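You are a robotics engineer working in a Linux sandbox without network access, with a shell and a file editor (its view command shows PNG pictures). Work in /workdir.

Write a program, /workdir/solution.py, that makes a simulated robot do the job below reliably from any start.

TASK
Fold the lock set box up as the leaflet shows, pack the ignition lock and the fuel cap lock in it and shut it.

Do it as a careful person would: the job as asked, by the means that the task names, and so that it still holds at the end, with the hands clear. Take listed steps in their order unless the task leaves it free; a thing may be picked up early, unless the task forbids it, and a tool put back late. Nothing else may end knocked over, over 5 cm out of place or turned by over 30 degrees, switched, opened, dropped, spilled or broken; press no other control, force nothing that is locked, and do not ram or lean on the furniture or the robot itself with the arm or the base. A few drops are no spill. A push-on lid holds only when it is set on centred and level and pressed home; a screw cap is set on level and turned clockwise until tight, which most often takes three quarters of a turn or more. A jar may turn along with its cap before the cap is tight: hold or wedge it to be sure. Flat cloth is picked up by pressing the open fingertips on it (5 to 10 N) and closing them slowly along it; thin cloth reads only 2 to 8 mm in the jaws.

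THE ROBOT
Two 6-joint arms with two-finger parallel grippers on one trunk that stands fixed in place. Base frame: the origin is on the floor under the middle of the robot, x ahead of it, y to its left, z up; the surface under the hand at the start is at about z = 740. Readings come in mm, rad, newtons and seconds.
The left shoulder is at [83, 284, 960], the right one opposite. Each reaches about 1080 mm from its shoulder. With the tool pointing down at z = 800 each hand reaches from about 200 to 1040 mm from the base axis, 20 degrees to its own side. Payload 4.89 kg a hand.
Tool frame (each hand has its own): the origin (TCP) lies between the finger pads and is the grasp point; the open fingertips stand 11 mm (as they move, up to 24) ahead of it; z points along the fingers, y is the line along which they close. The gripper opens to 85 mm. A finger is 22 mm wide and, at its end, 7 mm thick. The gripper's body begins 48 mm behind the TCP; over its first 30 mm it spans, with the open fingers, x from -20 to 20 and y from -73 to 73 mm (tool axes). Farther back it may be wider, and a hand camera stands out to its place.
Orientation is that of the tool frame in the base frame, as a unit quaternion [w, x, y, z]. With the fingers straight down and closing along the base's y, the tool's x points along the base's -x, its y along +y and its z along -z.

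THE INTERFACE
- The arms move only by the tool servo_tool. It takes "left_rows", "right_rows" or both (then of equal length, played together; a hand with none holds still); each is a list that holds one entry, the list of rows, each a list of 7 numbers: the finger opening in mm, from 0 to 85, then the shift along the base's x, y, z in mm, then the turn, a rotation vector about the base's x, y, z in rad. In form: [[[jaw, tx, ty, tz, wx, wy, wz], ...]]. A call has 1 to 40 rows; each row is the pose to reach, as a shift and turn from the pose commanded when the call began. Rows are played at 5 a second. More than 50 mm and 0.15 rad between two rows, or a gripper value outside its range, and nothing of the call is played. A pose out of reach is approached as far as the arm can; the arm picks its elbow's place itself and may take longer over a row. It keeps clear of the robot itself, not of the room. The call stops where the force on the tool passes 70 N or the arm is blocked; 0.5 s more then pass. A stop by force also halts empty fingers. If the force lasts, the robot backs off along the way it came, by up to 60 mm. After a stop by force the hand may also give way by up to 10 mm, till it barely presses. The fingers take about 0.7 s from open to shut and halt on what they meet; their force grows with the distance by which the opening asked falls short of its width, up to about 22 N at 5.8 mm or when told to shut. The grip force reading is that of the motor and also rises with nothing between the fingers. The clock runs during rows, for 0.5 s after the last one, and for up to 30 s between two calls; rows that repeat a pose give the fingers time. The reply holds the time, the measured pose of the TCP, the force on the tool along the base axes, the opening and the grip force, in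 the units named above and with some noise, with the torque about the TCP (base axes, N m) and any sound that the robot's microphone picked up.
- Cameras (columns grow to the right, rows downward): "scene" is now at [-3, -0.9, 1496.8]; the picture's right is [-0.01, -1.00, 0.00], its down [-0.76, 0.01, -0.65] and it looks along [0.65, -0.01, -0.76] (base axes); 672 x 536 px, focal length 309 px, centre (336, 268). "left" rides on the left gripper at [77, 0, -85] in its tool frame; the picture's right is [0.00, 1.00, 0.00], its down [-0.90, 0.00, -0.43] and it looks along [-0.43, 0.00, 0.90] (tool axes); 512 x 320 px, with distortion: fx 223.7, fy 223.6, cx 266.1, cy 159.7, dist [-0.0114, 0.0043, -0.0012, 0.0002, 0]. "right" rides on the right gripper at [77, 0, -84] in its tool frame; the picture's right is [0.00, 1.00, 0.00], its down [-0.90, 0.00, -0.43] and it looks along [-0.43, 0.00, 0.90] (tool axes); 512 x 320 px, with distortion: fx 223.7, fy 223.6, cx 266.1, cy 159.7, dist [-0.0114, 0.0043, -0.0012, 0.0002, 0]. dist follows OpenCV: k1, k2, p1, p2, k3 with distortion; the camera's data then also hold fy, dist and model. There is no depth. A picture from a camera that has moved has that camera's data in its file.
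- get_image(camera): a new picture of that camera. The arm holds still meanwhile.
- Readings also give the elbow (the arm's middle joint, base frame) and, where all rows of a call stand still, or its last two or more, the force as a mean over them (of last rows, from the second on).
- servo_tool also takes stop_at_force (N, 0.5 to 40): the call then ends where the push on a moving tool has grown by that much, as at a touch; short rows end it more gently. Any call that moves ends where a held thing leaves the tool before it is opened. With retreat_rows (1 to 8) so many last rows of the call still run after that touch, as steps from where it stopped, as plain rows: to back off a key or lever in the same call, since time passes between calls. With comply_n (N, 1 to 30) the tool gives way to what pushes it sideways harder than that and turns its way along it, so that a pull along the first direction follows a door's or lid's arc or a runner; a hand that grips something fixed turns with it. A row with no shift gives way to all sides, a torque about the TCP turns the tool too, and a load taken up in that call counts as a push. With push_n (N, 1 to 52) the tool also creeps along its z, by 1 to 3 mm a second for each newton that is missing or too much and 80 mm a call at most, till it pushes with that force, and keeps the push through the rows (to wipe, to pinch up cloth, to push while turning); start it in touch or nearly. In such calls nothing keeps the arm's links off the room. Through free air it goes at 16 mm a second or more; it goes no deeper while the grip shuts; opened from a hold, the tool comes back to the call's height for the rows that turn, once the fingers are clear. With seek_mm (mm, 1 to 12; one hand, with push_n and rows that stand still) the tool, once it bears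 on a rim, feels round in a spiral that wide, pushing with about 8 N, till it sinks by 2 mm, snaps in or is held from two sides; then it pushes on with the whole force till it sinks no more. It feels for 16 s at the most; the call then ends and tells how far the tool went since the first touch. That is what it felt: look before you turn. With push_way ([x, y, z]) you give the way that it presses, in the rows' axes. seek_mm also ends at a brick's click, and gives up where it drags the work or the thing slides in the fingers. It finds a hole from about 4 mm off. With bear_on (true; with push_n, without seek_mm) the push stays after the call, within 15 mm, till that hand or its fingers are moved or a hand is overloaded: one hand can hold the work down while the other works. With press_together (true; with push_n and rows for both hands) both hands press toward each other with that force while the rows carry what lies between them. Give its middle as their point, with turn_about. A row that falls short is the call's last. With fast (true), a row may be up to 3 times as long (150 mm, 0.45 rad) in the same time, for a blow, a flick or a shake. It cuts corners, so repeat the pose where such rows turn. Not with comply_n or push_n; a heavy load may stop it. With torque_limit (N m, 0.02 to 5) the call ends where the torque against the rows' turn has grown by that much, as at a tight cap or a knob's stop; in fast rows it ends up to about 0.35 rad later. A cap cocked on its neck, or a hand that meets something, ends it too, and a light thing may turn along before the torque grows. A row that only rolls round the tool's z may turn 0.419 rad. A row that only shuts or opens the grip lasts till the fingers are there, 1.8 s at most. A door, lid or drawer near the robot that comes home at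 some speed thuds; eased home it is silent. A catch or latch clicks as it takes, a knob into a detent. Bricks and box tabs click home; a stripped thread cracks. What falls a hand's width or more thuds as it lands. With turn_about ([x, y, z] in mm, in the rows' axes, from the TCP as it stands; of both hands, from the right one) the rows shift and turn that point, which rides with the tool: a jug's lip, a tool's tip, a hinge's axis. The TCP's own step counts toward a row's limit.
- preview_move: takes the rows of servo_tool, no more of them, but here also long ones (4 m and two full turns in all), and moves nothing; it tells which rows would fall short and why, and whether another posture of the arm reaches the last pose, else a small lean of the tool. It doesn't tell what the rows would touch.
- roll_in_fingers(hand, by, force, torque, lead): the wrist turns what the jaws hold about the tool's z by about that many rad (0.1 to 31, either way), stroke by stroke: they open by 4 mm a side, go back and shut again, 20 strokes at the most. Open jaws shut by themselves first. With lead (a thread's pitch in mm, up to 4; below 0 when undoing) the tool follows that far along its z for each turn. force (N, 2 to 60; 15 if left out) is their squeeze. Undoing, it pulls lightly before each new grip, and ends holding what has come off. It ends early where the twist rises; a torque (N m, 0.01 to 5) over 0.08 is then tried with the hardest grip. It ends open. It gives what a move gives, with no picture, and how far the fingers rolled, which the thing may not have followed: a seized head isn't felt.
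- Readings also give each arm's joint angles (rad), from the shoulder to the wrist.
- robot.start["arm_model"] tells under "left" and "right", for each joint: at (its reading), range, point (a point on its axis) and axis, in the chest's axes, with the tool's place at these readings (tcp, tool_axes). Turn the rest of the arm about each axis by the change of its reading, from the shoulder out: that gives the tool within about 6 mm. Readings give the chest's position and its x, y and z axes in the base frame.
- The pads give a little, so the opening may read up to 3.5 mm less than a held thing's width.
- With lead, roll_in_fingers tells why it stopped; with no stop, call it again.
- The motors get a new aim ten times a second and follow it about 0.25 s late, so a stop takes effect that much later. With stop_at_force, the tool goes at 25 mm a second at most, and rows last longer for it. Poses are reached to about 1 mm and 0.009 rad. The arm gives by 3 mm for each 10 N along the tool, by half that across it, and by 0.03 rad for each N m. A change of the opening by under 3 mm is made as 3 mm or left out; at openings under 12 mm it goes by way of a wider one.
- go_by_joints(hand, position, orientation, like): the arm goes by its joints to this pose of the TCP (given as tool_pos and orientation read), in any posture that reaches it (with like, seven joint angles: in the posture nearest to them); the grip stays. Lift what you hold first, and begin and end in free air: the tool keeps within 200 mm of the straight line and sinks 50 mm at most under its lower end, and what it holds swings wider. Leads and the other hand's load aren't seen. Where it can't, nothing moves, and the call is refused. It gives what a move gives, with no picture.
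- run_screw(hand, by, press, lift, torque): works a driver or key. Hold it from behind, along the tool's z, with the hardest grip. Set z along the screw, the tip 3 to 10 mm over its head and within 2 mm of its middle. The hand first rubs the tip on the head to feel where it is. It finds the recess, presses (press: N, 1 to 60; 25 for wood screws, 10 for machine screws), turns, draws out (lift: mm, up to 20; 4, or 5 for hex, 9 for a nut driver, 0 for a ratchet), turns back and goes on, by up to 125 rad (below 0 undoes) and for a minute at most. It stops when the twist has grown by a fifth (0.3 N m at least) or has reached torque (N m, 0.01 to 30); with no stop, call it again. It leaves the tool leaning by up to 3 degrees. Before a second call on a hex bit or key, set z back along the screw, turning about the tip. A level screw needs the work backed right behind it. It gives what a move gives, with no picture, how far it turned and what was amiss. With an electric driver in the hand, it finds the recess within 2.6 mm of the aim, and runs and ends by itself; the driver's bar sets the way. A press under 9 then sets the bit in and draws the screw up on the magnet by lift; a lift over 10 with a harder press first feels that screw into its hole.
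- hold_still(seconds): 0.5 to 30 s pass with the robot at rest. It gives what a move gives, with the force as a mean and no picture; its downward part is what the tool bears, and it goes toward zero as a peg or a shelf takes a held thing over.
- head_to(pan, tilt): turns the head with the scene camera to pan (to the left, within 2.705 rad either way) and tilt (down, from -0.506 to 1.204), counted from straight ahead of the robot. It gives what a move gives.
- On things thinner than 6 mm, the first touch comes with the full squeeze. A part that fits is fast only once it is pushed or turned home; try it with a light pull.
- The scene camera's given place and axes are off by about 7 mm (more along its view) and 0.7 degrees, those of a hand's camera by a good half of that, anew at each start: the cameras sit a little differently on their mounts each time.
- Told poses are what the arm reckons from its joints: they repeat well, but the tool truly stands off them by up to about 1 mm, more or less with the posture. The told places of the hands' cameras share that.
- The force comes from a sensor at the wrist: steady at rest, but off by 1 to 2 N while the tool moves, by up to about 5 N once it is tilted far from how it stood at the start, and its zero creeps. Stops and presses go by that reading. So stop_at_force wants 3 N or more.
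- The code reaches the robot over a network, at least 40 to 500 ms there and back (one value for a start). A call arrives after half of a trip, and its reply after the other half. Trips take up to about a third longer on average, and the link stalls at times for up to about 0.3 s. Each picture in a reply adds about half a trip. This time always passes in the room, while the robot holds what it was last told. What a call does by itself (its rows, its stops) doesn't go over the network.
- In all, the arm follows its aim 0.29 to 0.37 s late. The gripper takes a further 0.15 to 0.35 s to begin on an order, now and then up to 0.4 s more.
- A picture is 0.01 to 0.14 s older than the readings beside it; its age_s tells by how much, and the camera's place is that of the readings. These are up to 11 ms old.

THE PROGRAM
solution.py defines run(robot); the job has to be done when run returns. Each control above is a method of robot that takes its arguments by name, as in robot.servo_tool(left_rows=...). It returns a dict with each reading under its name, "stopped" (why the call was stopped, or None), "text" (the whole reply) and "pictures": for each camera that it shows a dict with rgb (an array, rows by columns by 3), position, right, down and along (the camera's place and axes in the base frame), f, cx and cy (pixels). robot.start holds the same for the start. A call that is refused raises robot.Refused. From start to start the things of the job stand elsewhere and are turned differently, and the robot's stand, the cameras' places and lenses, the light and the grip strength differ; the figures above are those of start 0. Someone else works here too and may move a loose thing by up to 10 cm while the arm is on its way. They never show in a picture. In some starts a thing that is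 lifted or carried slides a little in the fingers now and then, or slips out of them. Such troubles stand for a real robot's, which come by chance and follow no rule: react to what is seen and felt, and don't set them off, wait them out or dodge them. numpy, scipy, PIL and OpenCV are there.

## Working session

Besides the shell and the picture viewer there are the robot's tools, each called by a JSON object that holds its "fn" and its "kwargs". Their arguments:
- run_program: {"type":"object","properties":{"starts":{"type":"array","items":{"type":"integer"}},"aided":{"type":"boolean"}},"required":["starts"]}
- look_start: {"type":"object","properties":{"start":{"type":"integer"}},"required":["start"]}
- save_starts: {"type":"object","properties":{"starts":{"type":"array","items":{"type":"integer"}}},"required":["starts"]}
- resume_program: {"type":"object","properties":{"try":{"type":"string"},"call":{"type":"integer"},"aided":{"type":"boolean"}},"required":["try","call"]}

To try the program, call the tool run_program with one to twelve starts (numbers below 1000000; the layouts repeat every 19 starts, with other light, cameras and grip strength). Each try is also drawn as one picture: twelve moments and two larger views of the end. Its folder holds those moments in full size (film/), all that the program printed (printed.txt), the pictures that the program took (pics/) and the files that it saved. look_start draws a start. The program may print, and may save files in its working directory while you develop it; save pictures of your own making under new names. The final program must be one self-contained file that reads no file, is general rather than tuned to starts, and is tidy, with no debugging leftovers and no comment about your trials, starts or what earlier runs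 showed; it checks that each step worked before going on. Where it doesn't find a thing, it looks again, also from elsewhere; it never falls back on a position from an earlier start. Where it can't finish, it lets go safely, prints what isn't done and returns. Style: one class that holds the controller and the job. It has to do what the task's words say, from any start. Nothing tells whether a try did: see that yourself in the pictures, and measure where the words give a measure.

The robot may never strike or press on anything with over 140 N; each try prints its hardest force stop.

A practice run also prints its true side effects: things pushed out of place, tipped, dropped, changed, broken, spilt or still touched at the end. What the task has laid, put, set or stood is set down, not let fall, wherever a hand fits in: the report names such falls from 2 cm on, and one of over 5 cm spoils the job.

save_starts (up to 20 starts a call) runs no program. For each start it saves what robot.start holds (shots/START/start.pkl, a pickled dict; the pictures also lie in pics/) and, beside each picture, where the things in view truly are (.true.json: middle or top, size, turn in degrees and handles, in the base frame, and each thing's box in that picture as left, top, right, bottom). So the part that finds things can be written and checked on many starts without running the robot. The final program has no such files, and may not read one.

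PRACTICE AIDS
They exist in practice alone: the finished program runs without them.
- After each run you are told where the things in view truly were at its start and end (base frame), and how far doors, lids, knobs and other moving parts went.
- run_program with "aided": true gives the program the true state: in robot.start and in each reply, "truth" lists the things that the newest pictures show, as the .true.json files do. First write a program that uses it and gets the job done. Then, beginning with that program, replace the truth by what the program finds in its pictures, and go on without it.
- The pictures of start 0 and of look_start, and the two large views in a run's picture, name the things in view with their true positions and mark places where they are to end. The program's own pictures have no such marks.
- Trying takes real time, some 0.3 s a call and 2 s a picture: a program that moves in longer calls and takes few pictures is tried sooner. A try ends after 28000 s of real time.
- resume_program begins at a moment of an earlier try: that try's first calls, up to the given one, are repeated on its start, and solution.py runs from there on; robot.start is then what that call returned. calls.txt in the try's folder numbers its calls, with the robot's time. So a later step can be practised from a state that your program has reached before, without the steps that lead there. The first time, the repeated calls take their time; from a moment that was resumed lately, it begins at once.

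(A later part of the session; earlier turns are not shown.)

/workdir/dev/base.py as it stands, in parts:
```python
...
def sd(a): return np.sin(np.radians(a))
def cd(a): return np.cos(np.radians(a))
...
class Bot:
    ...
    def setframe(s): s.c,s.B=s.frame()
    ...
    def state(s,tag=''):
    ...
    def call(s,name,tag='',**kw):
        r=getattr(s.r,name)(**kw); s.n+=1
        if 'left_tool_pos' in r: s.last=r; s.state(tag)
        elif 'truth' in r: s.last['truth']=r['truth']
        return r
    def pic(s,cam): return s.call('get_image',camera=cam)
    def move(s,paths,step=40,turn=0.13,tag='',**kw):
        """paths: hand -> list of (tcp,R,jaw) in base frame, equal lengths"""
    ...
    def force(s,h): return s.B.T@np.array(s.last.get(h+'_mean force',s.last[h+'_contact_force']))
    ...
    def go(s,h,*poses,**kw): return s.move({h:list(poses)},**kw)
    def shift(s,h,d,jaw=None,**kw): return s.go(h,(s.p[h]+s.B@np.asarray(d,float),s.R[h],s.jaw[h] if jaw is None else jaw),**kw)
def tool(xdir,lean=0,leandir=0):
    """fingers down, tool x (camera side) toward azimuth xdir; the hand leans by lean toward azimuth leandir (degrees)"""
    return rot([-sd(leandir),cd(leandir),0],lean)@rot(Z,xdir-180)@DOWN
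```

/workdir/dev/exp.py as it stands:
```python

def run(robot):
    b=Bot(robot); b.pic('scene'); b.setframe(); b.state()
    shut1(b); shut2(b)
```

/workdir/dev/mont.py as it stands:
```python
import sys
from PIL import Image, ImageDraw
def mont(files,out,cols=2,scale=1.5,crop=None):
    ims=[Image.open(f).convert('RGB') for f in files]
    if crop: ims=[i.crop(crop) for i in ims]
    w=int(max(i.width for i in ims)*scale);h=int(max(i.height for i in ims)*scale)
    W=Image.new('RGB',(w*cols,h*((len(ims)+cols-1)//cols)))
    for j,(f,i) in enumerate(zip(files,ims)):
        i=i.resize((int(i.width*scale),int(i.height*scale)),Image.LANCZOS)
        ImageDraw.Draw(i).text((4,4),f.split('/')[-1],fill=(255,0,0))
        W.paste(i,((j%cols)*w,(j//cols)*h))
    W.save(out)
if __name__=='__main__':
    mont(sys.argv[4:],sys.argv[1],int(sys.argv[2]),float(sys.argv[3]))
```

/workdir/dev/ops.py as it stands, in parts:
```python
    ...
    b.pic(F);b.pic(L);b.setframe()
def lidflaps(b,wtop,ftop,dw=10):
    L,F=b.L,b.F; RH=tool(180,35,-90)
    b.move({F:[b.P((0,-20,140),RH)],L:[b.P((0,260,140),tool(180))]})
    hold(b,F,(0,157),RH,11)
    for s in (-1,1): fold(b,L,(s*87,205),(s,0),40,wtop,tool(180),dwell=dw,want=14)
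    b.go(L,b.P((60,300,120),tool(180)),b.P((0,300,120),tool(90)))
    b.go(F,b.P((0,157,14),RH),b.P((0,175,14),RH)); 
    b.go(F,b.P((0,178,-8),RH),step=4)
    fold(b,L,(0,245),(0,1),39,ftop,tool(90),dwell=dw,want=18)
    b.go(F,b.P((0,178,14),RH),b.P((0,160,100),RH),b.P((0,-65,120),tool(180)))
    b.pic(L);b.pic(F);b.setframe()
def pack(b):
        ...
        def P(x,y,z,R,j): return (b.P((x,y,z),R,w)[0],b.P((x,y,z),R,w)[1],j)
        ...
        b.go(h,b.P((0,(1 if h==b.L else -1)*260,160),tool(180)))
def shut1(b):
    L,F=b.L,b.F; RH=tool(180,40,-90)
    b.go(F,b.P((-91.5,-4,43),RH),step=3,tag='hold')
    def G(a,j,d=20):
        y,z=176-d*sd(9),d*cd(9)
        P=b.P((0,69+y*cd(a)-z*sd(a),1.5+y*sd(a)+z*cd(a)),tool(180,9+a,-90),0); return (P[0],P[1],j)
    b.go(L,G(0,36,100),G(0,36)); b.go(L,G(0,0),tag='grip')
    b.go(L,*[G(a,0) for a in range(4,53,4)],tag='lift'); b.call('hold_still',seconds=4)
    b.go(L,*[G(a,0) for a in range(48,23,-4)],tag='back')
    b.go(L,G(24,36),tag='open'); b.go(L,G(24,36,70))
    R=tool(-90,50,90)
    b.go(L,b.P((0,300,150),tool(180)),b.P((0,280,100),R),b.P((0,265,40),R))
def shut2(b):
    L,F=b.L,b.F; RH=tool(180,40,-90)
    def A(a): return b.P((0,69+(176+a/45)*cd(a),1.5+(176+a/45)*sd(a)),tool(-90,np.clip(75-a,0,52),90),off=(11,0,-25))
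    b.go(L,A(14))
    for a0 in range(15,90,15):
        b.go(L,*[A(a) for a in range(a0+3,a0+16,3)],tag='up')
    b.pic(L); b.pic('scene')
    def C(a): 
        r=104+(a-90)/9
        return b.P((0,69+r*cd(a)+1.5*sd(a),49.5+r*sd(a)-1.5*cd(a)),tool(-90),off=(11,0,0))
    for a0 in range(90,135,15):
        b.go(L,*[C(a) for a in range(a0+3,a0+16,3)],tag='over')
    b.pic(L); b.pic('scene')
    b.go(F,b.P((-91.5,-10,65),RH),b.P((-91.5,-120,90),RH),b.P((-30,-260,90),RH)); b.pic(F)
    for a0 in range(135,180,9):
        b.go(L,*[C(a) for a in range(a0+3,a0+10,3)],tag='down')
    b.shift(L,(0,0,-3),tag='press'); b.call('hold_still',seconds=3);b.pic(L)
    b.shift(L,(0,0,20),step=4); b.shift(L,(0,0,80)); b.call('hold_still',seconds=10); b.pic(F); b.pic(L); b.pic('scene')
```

```bash
cd /workdir && ./lg L lid
```

```text
/workdir/runs/022_start0
1  L[ -0.1 259.7 160. ] F[ 0.6 -0.7  1.1] w0 box(0,0,0,t0) Lb=84 Fl=99 Rb=85
2 hold L[ -0.4 259.7 160.3] F[ 0.8 -0.8  0.8] w0 box(0,0,0,t0) Lb=84 Fl=99 Rb=85
3  L[  0.  241.8  23.1] F[ 0.5 -0.   2.2] w36 box(0,0,0,t0) Lb=84 Lw=86 Fl=99 Rw=86
4 grip L[  0.1 242.2  21.3] F[0.5 0.4 1.8] w3 box(0,0,0,t0) Lb=84 Lw=86 Fl=99 Rw=86
5 lift L[ -0.2 160.1 149.5] F[ 0.4 -0.7  1.6] w3 box(0,1,0,t0) B=45 Lb=87 Lw=86 Lid=10 Fl=96 Rw=86
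6  L[  0.1 159.9 149.3] F[ 1.7 -0.6  2. ] w3 box(0,0,-0,t0) B=45 Lb=87 Lw=86 Lid=10 Fl=96 Rw=86
7 back L[  0.6 218.9  89.7] F[ 2.4 -2.1  1.2] w3 box(1,-0,-0,t0) B=23 Lb=84 Lw=86 Lid=2 Fl=98 Rw=86
8 open L[  0.1 218.3  91.1] F[ 1.4 -0.8  2.3] w36 box(1,-0,-0,t0) B=18 Lb=84 Lw=86 Fl=98 Rw=86
9  L[ -0.3 191.3 133.2] F[0.8 0.6 2. ] w36 box(1,-0,-0,t0) B=18 Lb=84 Lw=86 Fl=98 Rw=86
10  L[  0.2 265.3  40.7] F[-0.5 -0.6 -0.7] w0 box(1,-0,-0,t0) B=18 Lb=84 Lw=86 Fl=98 Rw=86
11  L[ -0.  227.6  20.7] F[-0.2 -0.9 -0.6] w0 box(1,-0,-0,t0) B=18 Lb=84 Lw=86 Fl=98 Rw=86
12 up L[  0.4 212.2  64.8] F[-0.8  0.2 -1.2] w0 box(1,-0,-0,t0) B=28 Lb=85 Lw=86 Lid=3 Fl=98 Rw=86
13 up L[  0.6 191.5  99.8] F[ 0.1  0.6 -1.4] w0 box(1,-0,-0,t0) B=40 Lb=86 Lw=86 Lid=7 Fl=98 Rw=86
14 up L[  0.8 162.  127.5] F[-0.6  1.   0.1] w0 box(1,-0,-0,t0) B=53 Lb=87 Lw=86 Lid=9 Fl=98 Rw=86
15 up L[  0.2 125.7 148. ] F[0.1 1.3 0.9] w0 box(1,-0,-0,t0) B=68 Lb=88 Lw=86 Lid=10 Fl=98 Rw=86
16 up L[  0.2  79.9 153.8] F[0.5 1.1 1.2] w0 box(1,-0,-0,t0) B=84 Lb=89 Lw=86 Lid=9 Fl=98 Rw=86
19 over L[  0.3  54.4 151.7] F[-0.7  1.5  0.8] w0 box(1,-0,-0,t0) B=90 Lb=90 Lw=86 Lid=14 Fl=98 Rw=86
20 over L[  2.4  31.2 145.2] F[ 3.2 10.5  6.3] w0 box(2,-2,-1,t0) B=90 Lb=90 Lw=86 Lid=26 Fl=98 Rw=86
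21 over L[  2.9   9.4 136.2] F[ 1.7 18.2 19. ] w0 box(3,-16,-8,t0) B=88 Lb=89 Lw=79 Lid=36 Fl=98 Rw=86
24  L[  0.8   4.7 127.1] F[-0.1  1.8  1.8] w0 box(1,-25,-13,t0) B=90 Lb=90 Lw=81 Lid=34 Fl=98 Rw=86
26 down L[  1.   -7.2 116.7] F[-0.9  3.4  6. ] w0 box(1,-28,-13,t0) B=90 Lb=90 Lw=80 Lid=42 Fl=98 Rb=90 Rw=86
27 down L[  2.2 -16.2 108.7] F[-1.   9.4 18.7] w0 box(0,-42,-12,t0) B=91 Lb=90 Lw=80 Lid=42 Fl=98 Rb=90 Rw=86
28 down L[  3.2 -23.9  97.6] F[-1.3 11.  26.9] w0 box(-1,-60,-11,t0) B=91 Lb=91 Lw=79 Lid=42 Fl=98 Rb=91 Rw=86
29 down L[  4.5 -29.6  83.2] F[ 0.9 10.6 31. ] w0 box(-3,-78,-11,t0) B=91 Lb=95 Lw=78 Lid=42 Fl=98 Rb=95 Rw=86
30 down L[  5.5 -29.7  81.1] F[-3.8 24.  62.4] w0 box(-3,-79,-11,t0) B=91 Lb=104 Lw=77 Lid=42 Fl=98 Rb=104 Rw=86
31 press L[  6.4 -29.6  79.8] F[-2.  24.1 64.9] w0 box(-3,-80,-11,t0) B=92 Lb=113 Lw=77 Lid=41 Fl=98 Rb=113 Rw=86
32  L[  7.4 -30.3  77.4] F[ 0.1 22.5 62.3] w0 box(-3,-82,-11,t0) B=92 Lb=116 Lw=76 Lid=41 Fl=98 Rb=115 Rw=86
34  L[  3.3 -33.   71.2] F[ 1.9  4.  10. ] w0 box(-7,-92,-11,t0) B=91 Lb=107 Lw=76 Lid=41 Fl=98 Rb=108 Rw=86
35  L[  1.2 -33.8 148.2] F[0.2 0.8 0.6] w0 box(-10,-101,-10,t0) B=77 Lb=88 Lw=77 Lid=27 Fl=98 Rb=89 Rw=86
36  L[  1.2 -33.8 148.3] F[0.3 0.7 0.8] w0 box(-10,-101,-10,t0) B=77 Lb=88 Lw=77 Lid=27 Fl=98 Rb=89 Rw=86
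```

```bash
cd /workdir && ls runs/022_start0/pics; python dev/mont.py v/a.png 2 1.5 $(ls runs/022_start0/pics/*t.png | head -6)
```

```text
216_scene.json
216_scene.png
233_left.json
233_left.png
234_scene.json
234_scene.png
238_left.json
238_left.png
239_scene.json
239_scene.png
241_right.json
241_right.png
249_left.json
249_left.png
254_right.json
254_right.png
255_left.json
255_left.png
256_scene.json
256_scene.png
```

View /workdir/v/a.png

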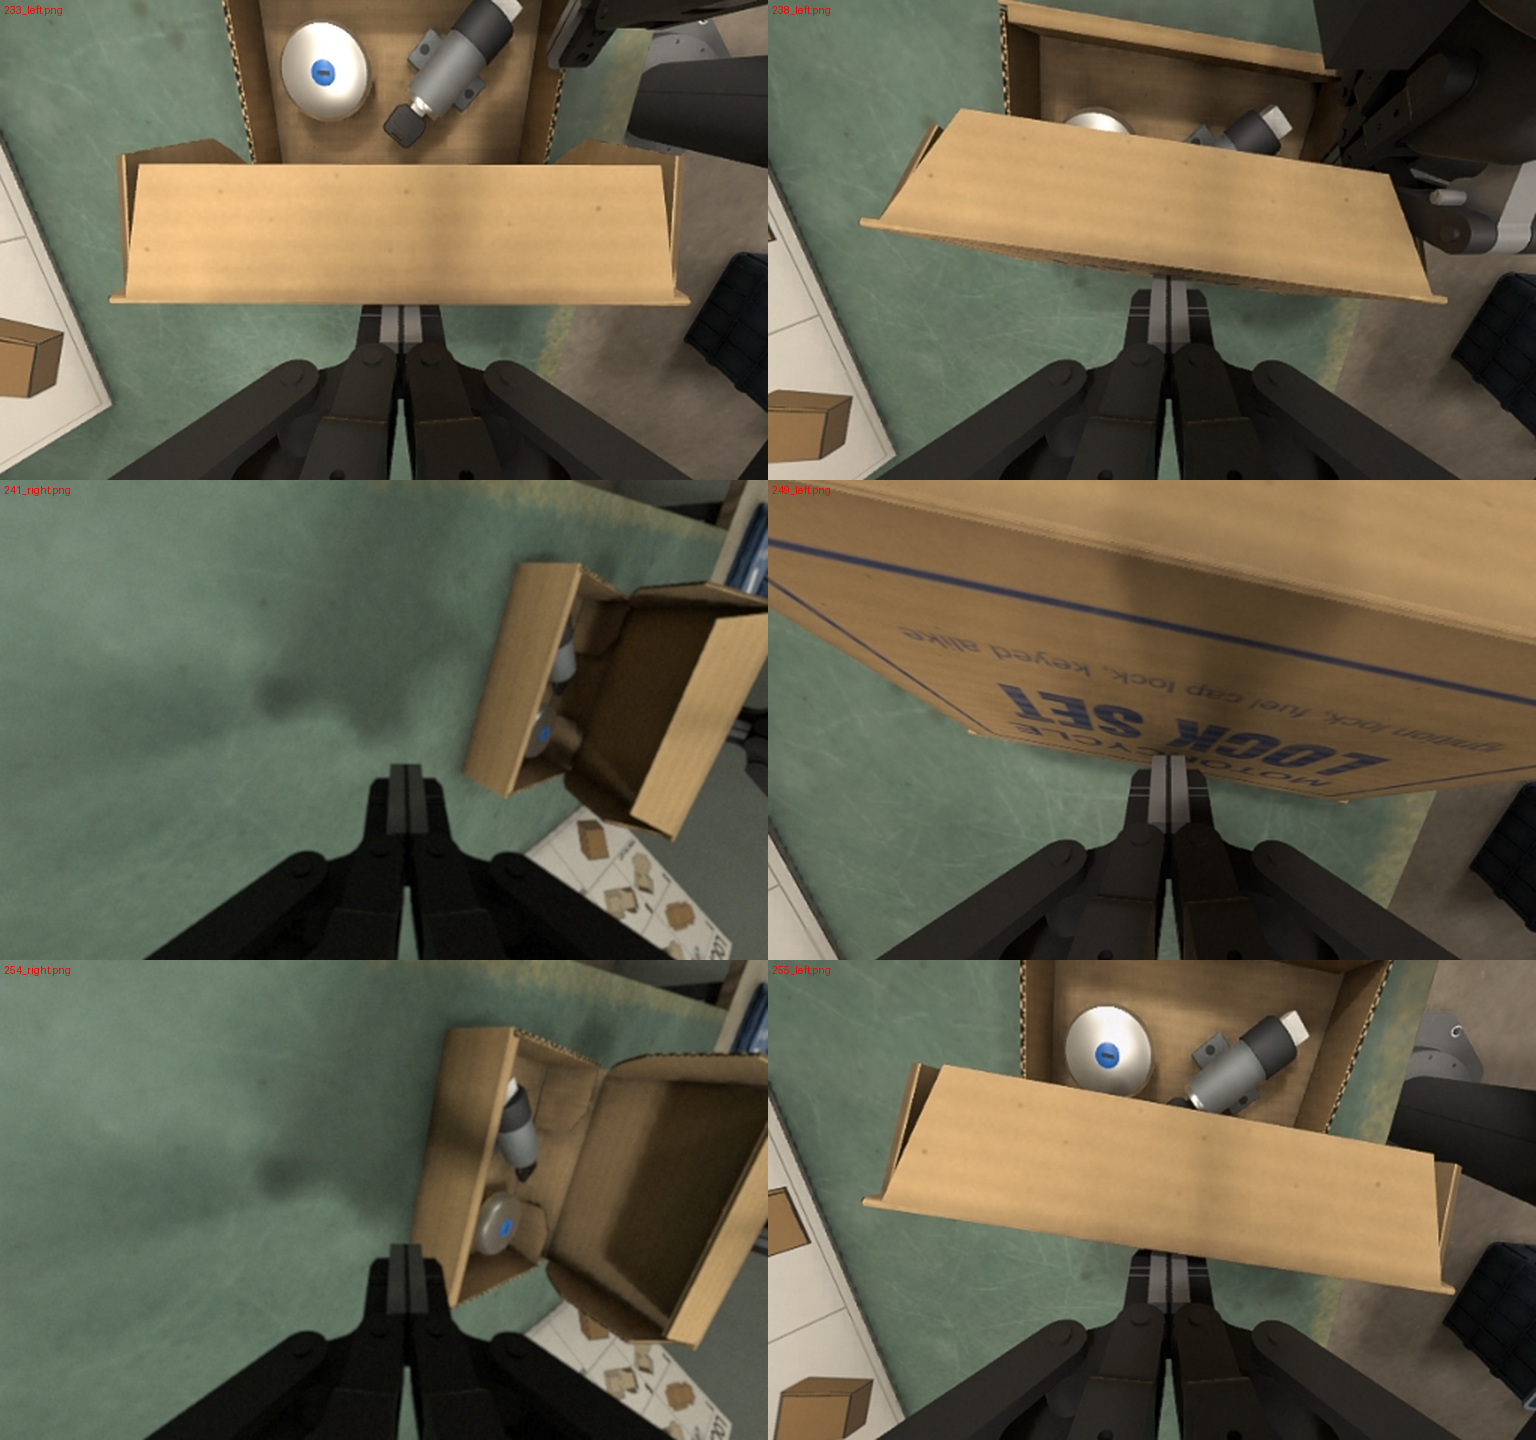

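```bash
cd /workdir && python - <<'E'
s=open('dev/ops.py').read()
s=s.replace("""    L,F=b.L,b.F; RH=tool(180,40,-90)
    b.go(F,b.P((-91.5,-4,43),RH),step=3,tag='hold')
""","""    L,F=b.L,b.F; RH=tool(180,50,-90)
    b.go(F,b.P((-91.5,-10,70),RH),b.P((-91.5,-35,60),RH))
    b.go(F,b.P((-91.5,-35,44),RH),step=3,tag='hold')
""")
s=s.replace("""def shut2(b):
    L,F=b.L,b.F; RH=tool(180,40,-90)""","""def shut2(b):
    L,F=b.L,b.F; RH=tool(180,50,-90)""")
s=s.replace("b.P((-91.5,-10,65),RH),b.P((-91.5,-120,90),RH)","b.P((-91.5,-40,60),RH),b.P((-91.5,-120,90),RH)")
open('dev/ops.py','w').write(s)
E
cat dev/base.py dev/ops.py dev/exp.py > solution.py
```

```text
(no output)
```

{"fn": "resume_program", "kwargs": {"try": "020_start0", "call": 170, "aided": true}}

```text
start 0: the program ran to its end; ended at 518 s after 40 calls; force stops 0; side effects: set box lid is still touched; picture: runs/023_start0/film.png
truly, at the start (base frame, mm): lock set box middle [642.0, 36.0, 741.0], turned -38.0 degrees; ignition lock middle [626.0, -381.0, 757.0], turned 118.0 degrees; lock set box inside top [643.0, 37.0, 743.0], turned -38.0 degrees; fuel cap lock middle [712.0, 395.0, 756.0], turned 177.0 degrees; lock set box inner wall middle [550.0, -80.0, 741.0], turned to 0.0 degrees (shut 90.0, open 0.0); lock set box wall top middle [567.0, -59.0, 741.0], turned to -0.0 degrees (shut 90.0, open 0.0); lock set box front wall middle [584.0, -37.0, 741.0], turned to -0.0 degrees (shut 90.0, open 0.0); lock set box right front ear middle [674.0, -110.0, 741.0], turned to -0.0 degrees (shut 90.0, open 0.0); lock set box left front ear middle [493.0, 33.0, 741.0], turned to -0.0 degrees (shut 90.0, open 0.0); lock set box right side middle [733.0, -36.0, 741.0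], turned to 0.0 degrees (shut 90.0, open 0.0); lock set box left side middle [551.0, 108.0, 741.0], turned to 0.0 degrees (shut 90.0, open 0.0); lock set box left lid wing middle [674.0, 245.0, 741.0], turned to 0.0 degrees (shut 90.0, open 0.0); lock set box lid flap middle [807.0, 243.0, 741.0], turned to 0.0 degrees (shut 90.0, open 0.0); lock set box back wall middle [700.0, 109.0, 741.0], turned to -0.0 degrees (shut 90.0, open 0.0); lock set box left back ear middle [609.0, 180.0, 741.0], turned to 0.0 degrees (shut 90.0, open 0.0); lock set box lid middle [755.0, 178.0, 741.0], turned to -0.0 degrees (shut 90.0, open 0.0)
truly, at the end (base frame, mm): lock set box middle [614.0, -151.0, 741.0], turned 0.0 degrees; ignition lock middle [584.0, -142.0, 760.0], turned -131.0 degrees; lock set box inside top [614.0, -149.0, 743.0], turned 0.0 degrees; fuel cap lock middle [661.0, -142.0, 759.0], turned 177.0 degrees; lock set box lid flap middle [614.0, -118.0, 905.0], turned to 98.4 degrees (shut 90.0, open 0.0); lock set box lid middle [614.0, -85.0, 851.0], turned to 27.2 degrees (shut 90.0, open 0.0); lock set box right lid wing middle [702.0, -104.0, 849.0], turned to 86.4 degrees (shut 90.0, open 0.0); lock set box left lid wing middle [523.0, -102.0, 849.0], turned to 76.3 degrees (shut 90.0, open 0.0); lock set box wall top middle [614.0, -217.0, 790.0], turned to 88.0 degrees (shut 90.0, open 0.0); lock set box front wall middle [614.0, -220.0, 766.0], turned to 89.4 degrees (shut 90.0, open 0.0); lock set box inner wall middle [614.0, -213.0, 766.0], turned to 91.2 degrees (shut 90.0, open 0.0); lock set box back wall middle [615.0, -76.0, 765.0], turned to 76.2 degrees (shut 90.0, open 0.0); lock set box right back ear middle [679.0, -85.0, 766.0], turned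 to 88.6 degrees (shut 90.0, open 0.0); lock set box left back ear middle [550.0, -84.0, 766.0], turned to 88.5 degrees (shut 90.0, open 0.0); lock set box right side middle [706.0, -152.0, 766.0], turned to 89.4 degrees (shut 90.0, open 0.0); lock set box left side middle [522.0, -150.0, 766.0], turned to 89.1 degrees (shut 90.0, open 0.0)
truly, parts that move: lock set box inner wall turns from 90 (shut) to 0 (open) degrees: 0 at the start, 0 to 91.2 on the way, 91.2 at the end; lock set box wall top turns from 90 (shut) to 0 (open) degrees: -0 at the start, -0 to 92.5 on the way, 88 at the end; lock set box front wall turns from 90 (shut) to 0 (open) degrees: -0 at the start, -0 to 89.4 on the way, 89.4 at the end; lock set box right front ear turns from 90 (shut) to 0 (open) degrees: -0 at the start, -0 to 89.6 on the way, 89.6 at the end; lock set box left front ear turns from 90 (shut) to 0 (open) degrees: -0 at the start, -0 to 89.6 on the way, 89.6 at the end; lock set box right side turns from 90 (shut) to 0 (open) degrees: 0 at the start, 0 to 89.6 on the way, 89.4 at the end; lock set box left side turns from 90 (shut) to 0 (open) degrees: 0 at the start, 0 to 91.6 on the way, 89.1 at the end; lock set box left lid wing turns from 90 (shut) to 0 (open) degrees: 0 at the start, 0 to 86.5 on the way, 76.3 at the end
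```

```bash
cd /workdir && ./lg L lid | tail -22
```

```text
10  L[  1.7 191.4 132.8] F[ 0.9 -0.4  2.2] w36 box(1,1,0,t0) B=18 Lb=87 Lw=86 Fl=98 Rw=86
11  L[  1.2 265.4  41.1] F[-1.  -0.8 -0.5] w0 box(1,1,0,t0) B=18 Lb=87 Lw=86 Fl=98 Rw=86
12  L[  1.1 227.7  20.1] F[-0.9 -0.6  0.1] w0 box(1,1,0,t0) B=18 Lb=87 Lw=86 Fl=98 Rw=86
13 up L[  1.1 213.   64.6] F[-0.5  0.  -1.3] w0 box(1,1,0,t0) B=28 Lb=87 Lw=86 Lid=3 Fl=98 Rw=86
14 up L[  0.8 191.3  99.3] F[-0.2  0.6 -0.1] w0 box(1,0,0,t0) B=40 Lb=88 Lw=86 Lid=7 Fl=98 Rw=86
15 up L[  0.4 161.9 128.2] F[0.5 0.8 0.3] w0 box(1,0,-0,t0) B=53 Lb=88 Lw=86 Lid=10 Fl=98 Rw=86
16 up L[  0.6 126.2 148.3] F[-0.2  1.4  1.5] w0 box(1,-0,0,t0) B=68 Lb=89 Lw=86 Lid=10 Fl=98 Rw=86
17 up L[  0.8  80.4 154.3] F[0.4 1.4 1.3] w0 box(1,-0,0,t0) B=84 Lb=89 Lw=86 Lid=9 Fl=98 Rw=86
20 over L[  0.8  54.3 152.2] F[-0.8  2.4  0.8] w0 box(1,-0,0,t0) B=90 Lb=90 Lw=86 Lid=14 Fl=98 Rw=86
21 over L[  0.3  27.5 143.2] F[-1.   0.8  1.6] w0 box(1,-0,0,t0) B=90 Lb=90 Lw=86 Lid=29 Fl=98 Rw=86
22 over L[  1.4   6.  130.7] F[1.3 8.7 7.9] w0 box(2,-2,-1,t0) B=91 Lb=90 Lw=86 Lid=41 Fl=98 Rw=86
25  L[  1.2   3.4 129.4] F[-0.2  2.5  5.5] w0 box(2,-5,-2,t0) B=91 Lb=93 Lw=81 Lid=42 Fl=98 Rw=86
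27 down L[  2.   -6.6 121.9] F[-0.3  6.7 15.3] w0 box(2,-21,-2,t0) B=91 Lb=93 Lw=79 Lid=42 Fl=98 Rb=93 Rw=86
28 down L[  3.3 -16.  115.5] F[-2.  11.4 31. ] w0 box(3,-35,-1,t0) B=91 Lb=95 Lw=78 Lid=42 Fl=98 Rb=94 Rw=86
29 down L[  3.7 -24.6  99.6] F[ 0.2 10.3 29.7] w0 box(2,-58,-2,t0) B=91 Lb=99 Lw=77 Lid=42 Fl=98 Rb=99 Rw=86
30 down L[  2.9 -30.5  79.6] F[ 0.2  7.4 22.3] w0 box(1,-83,-2,t0) B=91 Lb=101 Lw=77 Lid=42 Fl=98 Rb=101 Rw=86
31 down L[  3.5 -31.2  78.4] F[-8.5 20.9 56.3] w0 box(1,-84,-2,t0) B=91 Lb=107 Lw=76 Lid=42 Fl=98 Rb=107 Rw=86
32 press L[  4.2 -31.1  77.3] F[-7.1 21.8 59.5] w0 box(2,-85,-2,t0) B=92 Lb=113 Lw=76 Lid=41 Fl=98 Rb=113 Rw=86
33  L[  5.3 -31.5  74.9] F[-4.  20.  56.7] w0 box(2,-87,-2,t0) B=92 Lb=115 Lw=76 Lid=41 Fl=98 Rb=115 Rw=86
35  L[  2.2 -33.5  70. ] F[0.9 2.4 7. ] w0 box(0,-95,-2,t0) B=91 Lb=102 Lw=76 Lid=41 Fl=98 Rb=103 Rw=86
36  L[  1.  -33.9 147.2] F[0.6 0.4 0.3] w0 box(-0,-103,-1,t0) B=76 Lb=88 Lw=76 Lid=27 Fl=98 Rb=89 Rw=86
37  L[  1.1 -33.9 147.6] F[0.8 0.2 0.6] w0 box(-0,-103,-1,t0) B=76 Lb=88 Lw=76 Lid=27 Fl=98 Rb=89 Rw=86
```

```bash
cd /workdir && python - <<'E'
s=open('dev/ops.py').read()
s=s.replace("b.go(F,b.P((-91.5,-10,70),RH),b.P((-91.5,-35,60),RH))","b.go(F,b.P((-91.5,-35,110),RH),b.P((-91.5,-35,60),RH))")
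open('dev/ops.py','w').write(s)
E
cat > dev/exp.py <<'E'

def run(robot):
    b=Bot(robot); b.pic(b.F); b.pic(b.L); b.setframe(); b.state(); b.jaw[b.F]=0
    lidflaps(b,163,172); b.go(b.L,b.P((0,285,140),tool(180)))
    pack(b); shut1(b); shut2(b)
E
cat dev/base.py dev/ops.py dev/exp.py > solution.py
```

```text
(no output)
```

{"fn": "resume_program", "kwargs": {"try": "017_start0", "call": 104, "aided": true}}

```text
start 0: the program ran to its end; ended at 515 s after 101 calls; force stops 0; side effects: none; picture: runs/024_start0/film.png
truly, at the start (base frame, mm): lock set box middle [642.0, 36.0, 741.0], turned -38.0 degrees; ignition lock middle [626.0, -381.0, 757.0], turned 118.0 degrees; lock set box inside top [643.0, 37.0, 743.0], turned -38.0 degrees; fuel cap lock middle [712.0, 395.0, 756.0], turned 177.0 degrees; lock set box inner wall middle [550.0, -80.0, 741.0], turned to 0.0 degrees (shut 90.0, open 0.0); lock set box wall top middle [567.0, -59.0, 741.0], turned to -0.0 degrees (shut 90.0, open 0.0); lock set box front wall middle [584.0, -37.0, 741.0], turned to -0.0 degrees (shut 90.0, open 0.0); lock set box right front ear middle [674.0, -110.0, 741.0], turned to -0.0 degrees (shut 90.0, open 0.0); lock set box left front ear middle [493.0, 33.0, 741.0], turned to -0.0 degrees (shut 90.0, open 0.0); lock set box right side middle [733.0, -36.0, 741.0], turned to 0.0 degrees (shut 90.0, open 0.0); lock set box left side middle [551.0, 108.0, 741.0], turned to 0.0 degrees (shut 90.0, open 0.0); lock set box left lid wing middle [674.0, 245.0, 741.0], turned to 0.0 degrees (shut 90.0, open 0.0); lock set box lid flap middle [807.0, 243.0, 741.0], turned to 0.0 degrees (shut 90.0, open 0.0); lock set box back wall middle [700.0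, 109.0, 741.0], turned to -0.0 degrees (shut 90.0, open 0.0); lock set box left back ear middle [609.0, 180.0, 741.0], turned to 0.0 degrees (shut 90.0, open 0.0); lock set box lid middle [755.0, 178.0, 741.0], turned to -0.0 degrees (shut 90.0, open 0.0)
truly, at the end (base frame, mm): lock set box middle [614.0, -49.0, 741.0], turned 0.0 degrees; ignition lock middle [584.0, -47.0, 760.0], turned -130.0 degrees; lock set box inside top [614.0, -48.0, 743.0], turned 0.0 degrees; fuel cap lock middle [660.0, -47.0, 759.0], turned 177.0 degrees; lock set box lid flap middle [614.0, 4.0, 896.0], turned to 98.3 degrees (shut 90.0, open 0.0); lock set box wall top middle [614.0, -115.0, 789.0], turned to 92.3 degrees (shut 90.0, open 0.0); lock set box lid middle [614.0, 36.0, 841.0], turned to 52.5 degrees (shut 90.0, open 0.0); lock set box inner wall middle [614.0, -111.0, 766.0], turned to 86.8 degrees (shut 90.0, open 0.0); lock set box left lid wing middle [528.0, 18.0, 840.0], turned to 93.7 degrees (shut 90.0, open 0.0); lock set box right lid wing middle [699.0, 19.0, 840.0], turned to 94.2 degrees (shut 90.0, open 0.0); lock set box front wall middle [614.0, -119.0, 766.0], turned to 89.4 degrees (shut 90.0, open 0.0); lock set box left side middle [522.0, -50.0, 766.0], turned to 90.0 degrees (shut 90.0, open 0.0); lock set box right side middle [706.0, -49.0, 766.0], turned to 89.5 degrees (shut 90.0, open 0.0); lock set box left back ear middle [549.0, 18.0, 765.0], turned to 87.0 degrees (shut 90.0, open 0.0); lock set box right back ear middle [678.0, 18.0, 766.0], turned to 86.6 degrees (shut 90.0, open 0.0); lock set box back wall middle [614.0, 35.0, 760.0], turned to 50.3 degrees (shut 90.0, open 0.0)
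truly, parts that move: lock set box inner wall turns from 90 (shut) to 0 (open) degrees: 0 at the start, 0 to 86.8 on the way, 86.8 at the end; lock set box wall top turns from 90 (shut) to 0 (open) degrees: -0 at the start, -0 to 92.7 on the way, 92.3 at the end; lock set box front wall turns from 90 (shut) to 0 (open) degrees: -0 at the start, -0 to 89.4 on the way, 89.4 at the end; lock set box right front ear turns from 90 (shut) to 0 (open) degrees: -0 at the start, -0 to -0 on the way, -0 at the end; lock set box left front ear turns from 90 (shut) to 0 (open) degrees: -0 at the start, -0 to -0 on the way, -0 at the end; lock set box right side turns from 90 (shut) to 0 (open) degrees: 0 at the start, 0 to 89.8 on the way, 89.5 at the end; lock set box left side turns from 90 (shut) to 0 (open) degrees: 0 at the start, 0 to 90.8 on the way, 90 at the end; lock set box left lid wing turns from 90 (shut) to 0 (open) degrees: 0 at the start, 0 to 157.1 on the way, 93.7 at the end
```

```bash
cd /workdir && ./lg L lid | tail -17
```

```text
76 up L[ -0.4 162.  128. ] F[ 1.3  1.4 -0.7] w0 box(0,0,0,t0) B=53 Lb=87 Lw=94 Lid=10 Fl=98 Rb=87 Rw=94
77 up L[ -0.6 125.9 147.9] F[0.4 0.9 0.8] w0 box(0,-0,0,t0) B=68 Lb=88 Lw=94 Lid=10 Fl=98 Rb=88 Rw=94
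78 up L[ -0.2  80.2 154.1] F[0.  0.5 0.7] w0 box(1,-0,-0,t0) B=84 Lb=89 Lw=94 Lid=9 Fl=98 Rb=89 Rw=94
81 over L[  0.3  54.3 152.5] F[-0.4  2.1  0.7] w0 box(1,-0,-0,t0) B=90 Lb=90 Lw=94 Lid=14 Fl=98 Rb=90 Rw=94
82 over L[ -0.   28.2 143.5] F[-0.5  1.6  1.6] w0 box(1,-0,-0,t0) B=90 Lb=90 Lw=94 Lid=29 Fl=98 Rb=90 Rw=94
83 over L[ -0.3   4.3 128.1] F[-0.3  1.3  1.7] w0 box(1,-1,-0,t0) B=90 Lb=90 Lw=94 Lid=44 Fl=98 Rb=90 Rw=94
86  L[  0.2   4.3 127.7] F[-0.1  1.5  1.5] w0 box(1,-1,-0,t0) B=90 Lb=90 Lw=94 Lid=44 Fl=98 Rb=90 Rw=94
88 down L[  0.4  -7.4 115.6] F[0.5 1.5 1.5] w0 box(1,-1,-0,t0) B=90 Lb=90 Lw=94 Lid=52 Fl=98 Rb=90 Rw=94
89 down L[  0.  -18.  101.6] F[0.1 1.1 1.8] w0 box(1,-1,-0,t0) B=90 Lb=90 Lw=94 Lid=62 Fl=98 Rb=90 Rw=94
90 down L[  0.2 -25.7  85.8] F[0.  0.7 1.5] w0 box(1,-1,-0,t0) B=90 Lb=90 Lw=94 Lid=71 Fl=98 Rb=90 Rw=94
91 down L[  0.  -30.8  69. ] F[0.3 0.4 2.1] w0 box(1,-1,-0,t0) B=90 Lb=90 Lw=94 Lid=80 Fl=98 Rb=90 Rw=94
92 down L[  0.4 -33.8  51.2] F[0.2 0.1 1.7] w0 box(1,-1,-0,t0) B=90 Lb=90 Lw=94 Lid=89 Fl=98 Rb=90 Rw=94
93 press L[  0.2 -33.9  48.3] F[ 0.2 -0.   1.7] w0 box(1,-1,-0,t0) B=90 Lb=90 Lw=94 Lid=91 Fl=98 Rb=90 Rw=94
94  L[  0.2 -33.9  48.3] F[0.2 0.2 1.6] w0 box(1,-1,-0,t0) B=90 Lb=90 Lw=94 Lid=91 Fl=98 Rb=90 Rw=94
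96  L[  0.2 -33.4  67.7] F[0.2 0.1 1.1] w0 box(1,-1,-0,t0) B=89 Lb=90 Lw=94 Lid=83 Fl=98 Rb=90 Rw=94
97  L[  0.4 -34.1 147.7] F[0.6 0.5 0.2] w0 box(1,-1,-0,t0) B=50 Lb=87 Lw=94 Lid=52 Fl=98 Rb=87 Rw=94
98  L[  0.5 -34.3 147.6] F[0.7 0.3 0. ] w0 box(1,-1,-0,t0) B=50 Lb=87 Lw=94 Lid=52 Fl=98 Rb=87 Rw=94
```

```bash
cd /workdir && cat > dev/exp.py <<'E'

def run(robot):
    b=Bot(robot); b.pic(b.L); b.setframe(); b.state(); L,F=b.L,b.F
    for i in range(5):
        b.shift(L,(0,0,-2.5),tag='press')
        if b.force(L)[2]>18: break
    b.call('hold_still',seconds=20); b.pic(L)
    b.shift(L,(0,0,20),step=4); b.shift(L,(0,0,80)); b.call('hold_still',seconds=10); b.pic(L)
    b.go(L,b.P((0,260,200),tool(180)))
    b.go(F,b.P((0,-260,200),tool(180)))
    for x,y in ((250,60),(250,200)):
        b.go(L,b.P((x,y,100),tool(180,45,180))); b.pic(L)
E
cat dev/base.py dev/ops.py dev/exp.py > solution.py
```

```text
(no output)
```

{"fn": "resume_program", "kwargs": {"try": "024_start0", "call": 198, "aided": true}}

```text
start 0: the program ran to its end; ended at 552 s after 18 calls; force stops 0; side effects: none; picture: runs/025_start0/film.png
truly, at the start (base frame, mm): lock set box middle [642.0, 36.0, 741.0], turned -38.0 degrees; ignition lock middle [626.0, -381.0, 757.0], turned 118.0 degrees; lock set box inside top [643.0, 37.0, 743.0], turned -38.0 degrees; fuel cap lock middle [712.0, 395.0, 756.0], turned 177.0 degrees; lock set box inner wall middle [550.0, -80.0, 741.0], turned to 0.0 degrees (shut 90.0, open 0.0); lock set box wall top middle [567.0, -59.0, 741.0], turned to -0.0 degrees (shut 90.0, open 0.0); lock set box front wall middle [584.0, -37.0, 741.0], turned to -0.0 degrees (shut 90.0, open 0.0); lock set box right front ear middle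 [674.0, -110.0, 741.0], turned to -0.0 degrees (shut 90.0, open 0.0); lock set box left front ear middle [493.0, 33.0, 741.0], turned to -0.0 degrees (shut 90.0, open 0.0); lock set box right side middle [733.0, -36.0, 741.0], turned to 0.0 degrees (shut 90.0, open 0.0); lock set box left side middle [551.0, 108.0, 741.0], turned to 0.0 degrees (shut 90.0, open 0.0); lock set box left lid wing middle [674.0, 245.0, 741.0], turned to 0.0 degrees (shut 90.0, open 0.0); lock set box lid flap middle [807.0, 243.0, 741.0], turned to 0.0 degrees (shut 90.0, open 0.0); lock set box back wall middle [700.0, 109.0, 741.0], turned to -0.0 degrees (shut 90.0, open 0.0); lock set box left back ear middle [609.0, 180.0, 741.0], turned to 0.0 degrees (shut 90.0, open 0.0); lock set box lid middle [755.0, 178.0, 741.0], turned to -0.0 degrees (shut 90.0, open 0.0)
truly, at the end (base frame, mm): lock set box middle [625.0, -40.0, 741.0], turned -12.0 degrees; ignition lock middle [597.0, -29.0, 760.0], turned -142.0 degrees; lock set box inside top [625.0, -39.0, 743.0], turned -12.0 degrees; fuel cap lock middle [671.0, -46.0, 759.0], turned 165.0 degrees; lock set box right lid wing middle [736.0, 71.0, 818.0], turned to 94.4 degrees (shut 90.0, open 0.0); leaflet middle [1015.0, 70.0, 873.0], turned -94.0 degrees; lock set box lid flap middle [657.0, 113.0, 870.0], turned to 99.4 degrees (shut 90.0, open 0.0); lock set box lid middle [655.0, 102.0, 807.0], turned to 52.4 degrees (shut 90.0, open 0.0); lock set box right back ear middle [702.0, 13.0, 766.0], turned to 85.4 degrees (shut 90.0, open 0.0); lock set box back wall middle [644.0, 50.0, 746.0], turned to 10.3 degrees (shut 90.0, open 0.0); lock set box right side middle [715.0, -59.0, 766.0], turned to 89.6 degrees (shut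 90.0, open 0.0); lock set box wall top middle [611.0, -105.0, 789.0], turned to 92.2 degrees (shut 90.0, open 0.0); lock set box front wall middle [611.0, -108.0, 766.0], turned to 89.4 degrees (shut 90.0, open 0.0); lock set box left lid wing middle [568.0, 106.0, 818.0], turned to 93.8 degrees (shut 90.0, open 0.0); lock set box inner wall middle [612.0, -101.0, 766.0], turned to 86.9 degrees (shut 90.0, open 0.0); lock set box left back ear middle [576.0, 40.0, 765.0], turned to 84.2 degrees (shut 90.0, open 0.0)
truly, parts that move: lock set box inner wall turns from 90 (shut) to 0 (open) degrees: 0 at the start, 0 to 86.9 on the way, 86.9 at the end; lock set box wall top turns from 90 (shut) to 0 (open) degrees: -0 at the start, -0 to 92.7 on the way, 92.2 at the end; lock set box front wall turns from 90 (shut) to 0 (open) degrees: -0 at the start, -0 to 89.4 on the way, 89.4 at the end; lock set box right front ear turns from 90 (shut) to 0 (open) degrees: -0 at the start, -0 to -0 on the way, -0 at the end; lock set box left front ear turns from 90 (shut) to 0 (open) degrees: -0 at the start, -0 to -0 on the way, -0 at the end; lock set box right side turns from 90 (shut) to 0 (open) degrees: 0 at the start, 0 to 89.8 on the way, 89.6 at the end; lock set box left side turns from 90 (shut) to 0 (open) degrees: 0 at the start, 0 to 90.8 on the way, 89.9 at the end; lock set box left lid wing turns from 90 (shut) to 0 (open) degrees: 0 at the start, 0 to 157.1 on the way, 93.8 at the end
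```

```bash
cd /workdir && ./lg L lid | head -12; ls runs/025_start0/pics;  python dev/mont.py v/a.png 2 1.5 $(ls runs/025_start0/pics/*t.png | tail -4)
```

```text
/workdir/runs/025_start0
1  L[ -0.4 -32.9  48.4] F[0.2 0.2 1.6] w0 box(0,0,0,t0) B=90 Lb=90 Lw=94 Lid=91 Fl=98 Rb=90 Rw=94
2 press L[ -0.3 -33.   45.7] F[ 0.6 -0.5  2. ] w0 box(0,0,0,t0) B=90 Lb=90 Lw=94 Lid=93 Fl=98 Rb=90 Rw=94
3 press L[ -0.2 -33.   45.3] F[-0.6  0.1  7.1] w0 box(0,0,0,t0) B=90 Lb=90 Lw=94 Lid=93 Fl=98 Rb=90 Rw=94
4 press L[ -0.4 -32.7  44.9] F[-1.7  1.  11.5] w0 box(0,-0,0,t0) B=90 Lb=90 Lw=94 Lid=93 Fl=98 Rb=90 Rw=94
5 press L[ -0.4 -32.7  44.7] F[-2.9  1.6 15.5] w0 box(0,-0,0,t0) B=90 Lb=90 Lw=94 Lid=93 Fl=98 Rb=90 Rw=94
6 press L[ -0.4 -32.7  44.6] F[-4.   2.3 19.5] w0 box(0,-0,0,t0) B=91 Lb=90 Lw=94 Lid=93 Fl=99 Rb=90 Rw=94
7  L[  0.4 -33.1  44.1] F[-2.6  1.6 18.7] w0 box(1,-1,-0,t0) B=90 Lb=90 Lw=94 Lid=93 Fl=104 Rb=90 Rw=94
9  L[ -0.8 -32.9  55.4] F[0.7 0.3 1. ] w0 box(1,-1,-0,t0) B=89 Lb=90 Lw=94 Lid=88 Fl=99 Rb=90 Rw=94
10  L[ -0.9 -32.8 135.2] F[0.4 0.2 0.5] w0 box(1,-1,-0,t0) B=51 Lb=87 Lw=94 Lid=56 Fl=99 Rb=87 Rw=94
11  L[ -0.7 -32.9 135.4] F[ 0.5 -0.2  0. ] w0 box(1,-1,-0,t0) B=51 Lb=87 Lw=94 Lid=56 Fl=99 Rb=87 Rw=94
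13  L[  0.1 259.9 199.1] F[ 0.4 -0.3  1.5] w0 box(1,-1,-0,t0) B=39 Lb=86 Lw=94 Lid=51 Fl=100 Rb=86 Rw=94
243_left.json
243_left.png
251_left.json
251_left.png
256_left.json
256_left.png
260_left.json
260_left.png
262_left.json
262_left.png
```

View /workdir/v/a.png

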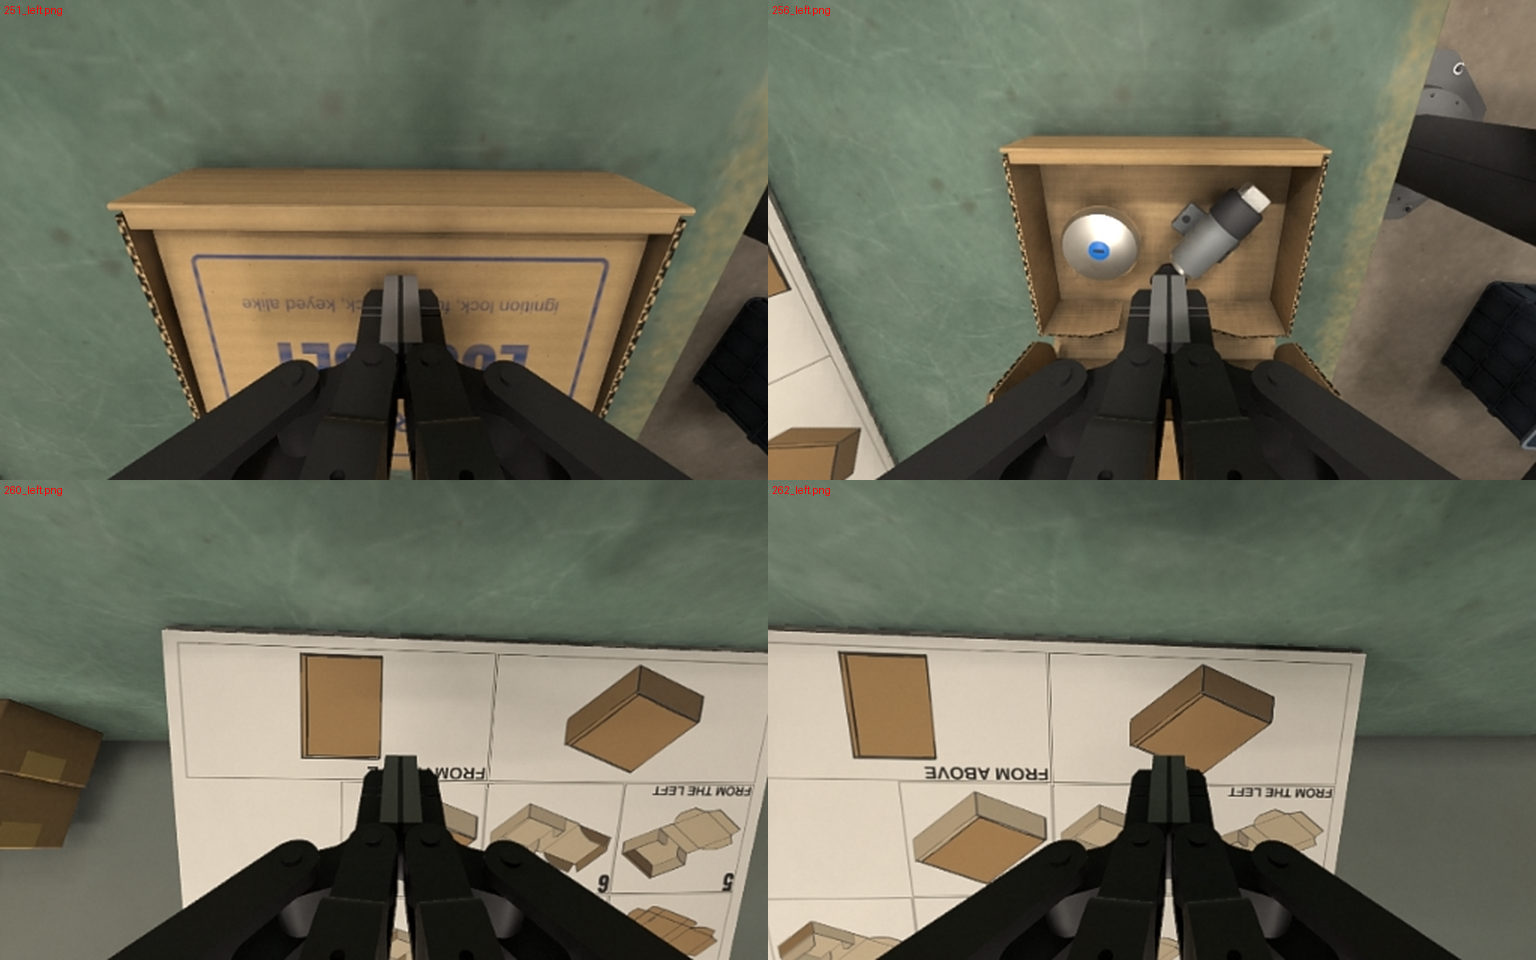

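```bash
cd /workdir && python - <<'E'
s=open('dev/ops.py').read()
s=s.replace("def lidflaps(b,wtop,ftop,dw=10):","def lidflaps(b,wtop,ftop,dw=10,df=0):").replace("39,ftop,tool(90),dwell=dw","39,ftop,tool(90),dwell=df")
i=s.index('def shut1')
s=s[:i]+'''def shut1(b,fl=55):
    L,F=b.L,b.F; RH=tool(180,50,-90)
    b.go(F,b.P((-91.5,-35,110),RH),b.P((-91.5,-35,60),RH))
    b.go(F,b.P((-91.5,-35,44),RH),step=3,tag='hold')
    def G(a,j,d=22):
        y,z=176+d*cd(fl),d*sd(fl)
        P=b.P((0,69+y*cd(a)-z*sd(a),1.5+y*sd(a)+z*cd(a)),tool(180,fl-90+a,-90),0); return (P[0],P[1],j)
    b.go(L,G(0,28,100),G(0,28)); b.go(L,G(0,0),tag='grip')
    b.go(L,*[G(a,0) for a in range(4,61,4)],tag='lift'); b.call('hold_still',seconds=3)
    b.go(L,*[G(a,0) for a in range(56,27,-4)],tag='back')
    b.go(L,G(28,36),tag='open'); b.go(L,G(28,36,70))
    R=tool(-90,50,90)
    b.go(L,b.P((0,310,170),tool(180)),b.P((0,310,100),R),b.P((0,280,40),R))
def C(b,a,r=None):
    r=r or 104+(a-90)/9
    return b.P((0,69+r*cd(a)+1.5*sd(a),49.5+r*sd(a)-1.5*cd(a)),tool(-90),off=(11,0,0))
def shut2(b):
    L,F=b.L,b.F; RH=tool(180,50,-90)
    def A(a): return b.P((0,69+(176+a/45)*cd(a),1.5+(176+a/45)*sd(a)),tool(-90,np.clip(75-a,0,52),90),off=(11,0,-25))
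    b.go(L,A(14))
    b.go(L,*[A(a) for a in range(18,91,3)],tag='up')
    b.go(L,*[C(b,a) for a in range(93,136,3)],tag='over')
    b.go(F,b.P((-91.5,-40,60),RH),b.P((-91.5,-120,90),RH),b.P((-30,-260,90),RH)); b.pic(F)
def tuck(b):
    L,F=b.L,b.F; RL=tool(90,15,90); R=tool(-90,30,-90)
    def T(a,r=95): return b.P((0,69+r*cd(a)+1.5*sd(a),49.5+r*sd(a)-1.5*cd(a)),tool(180,20,90))
    def Q(y,z): return b.P((0,y,z),R,off=(-11,0,0))
    b.go(L,T(135),tag='turn')
    b.go(L,*[T(a) for a in range(138,157,3)],tag='down')
    b.go(F,Q(-150,90),Q(-100,84))
    for y,z in ((-80,84),(-70,80),(-60,76),(-52,74)): b.go(F,Q(y,z),step=4,tag='tuck')
    b.pic(F)
    for a,y,z in ((159,-53,68),(162,-55,65),(165,-56,65),(168,-58,65)):
        b.move({L:[T(a)],F:[Q(y,z)]},step=3,tag='both')
    b.go(F,Q(-90,70),Q(-120,70),tag='away'); 
    b.go(L,*[T(a) for a in range(170,185,2)],tag='home'); b.call('hold_still',seconds=10)
    b.shift(L,(0,0,20),step=4); b.shift(L,(0,0,80)); b.call('hold_still',seconds=10); b.pic(F); b.pic(L); b.pic('scene')
'''
open('dev/ops.py','w').write(s)
E
cat > dev/exp.py <<'E'

def run(robot):
    b=Bot(robot); b.pic(b.F); b.pic(b.L); b.setframe(); b.state(); b.jaw[b.F]=0
    lidflaps(b,163,110); b.go(b.L,b.P((0,285,140),tool(180)))
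    pack(b); shut1(b,b.ang['Fl']); shut2(b); tuck(b)
E
cat dev/base.py dev/ops.py dev/exp.py > solution.py
```

```text
(no output)
```

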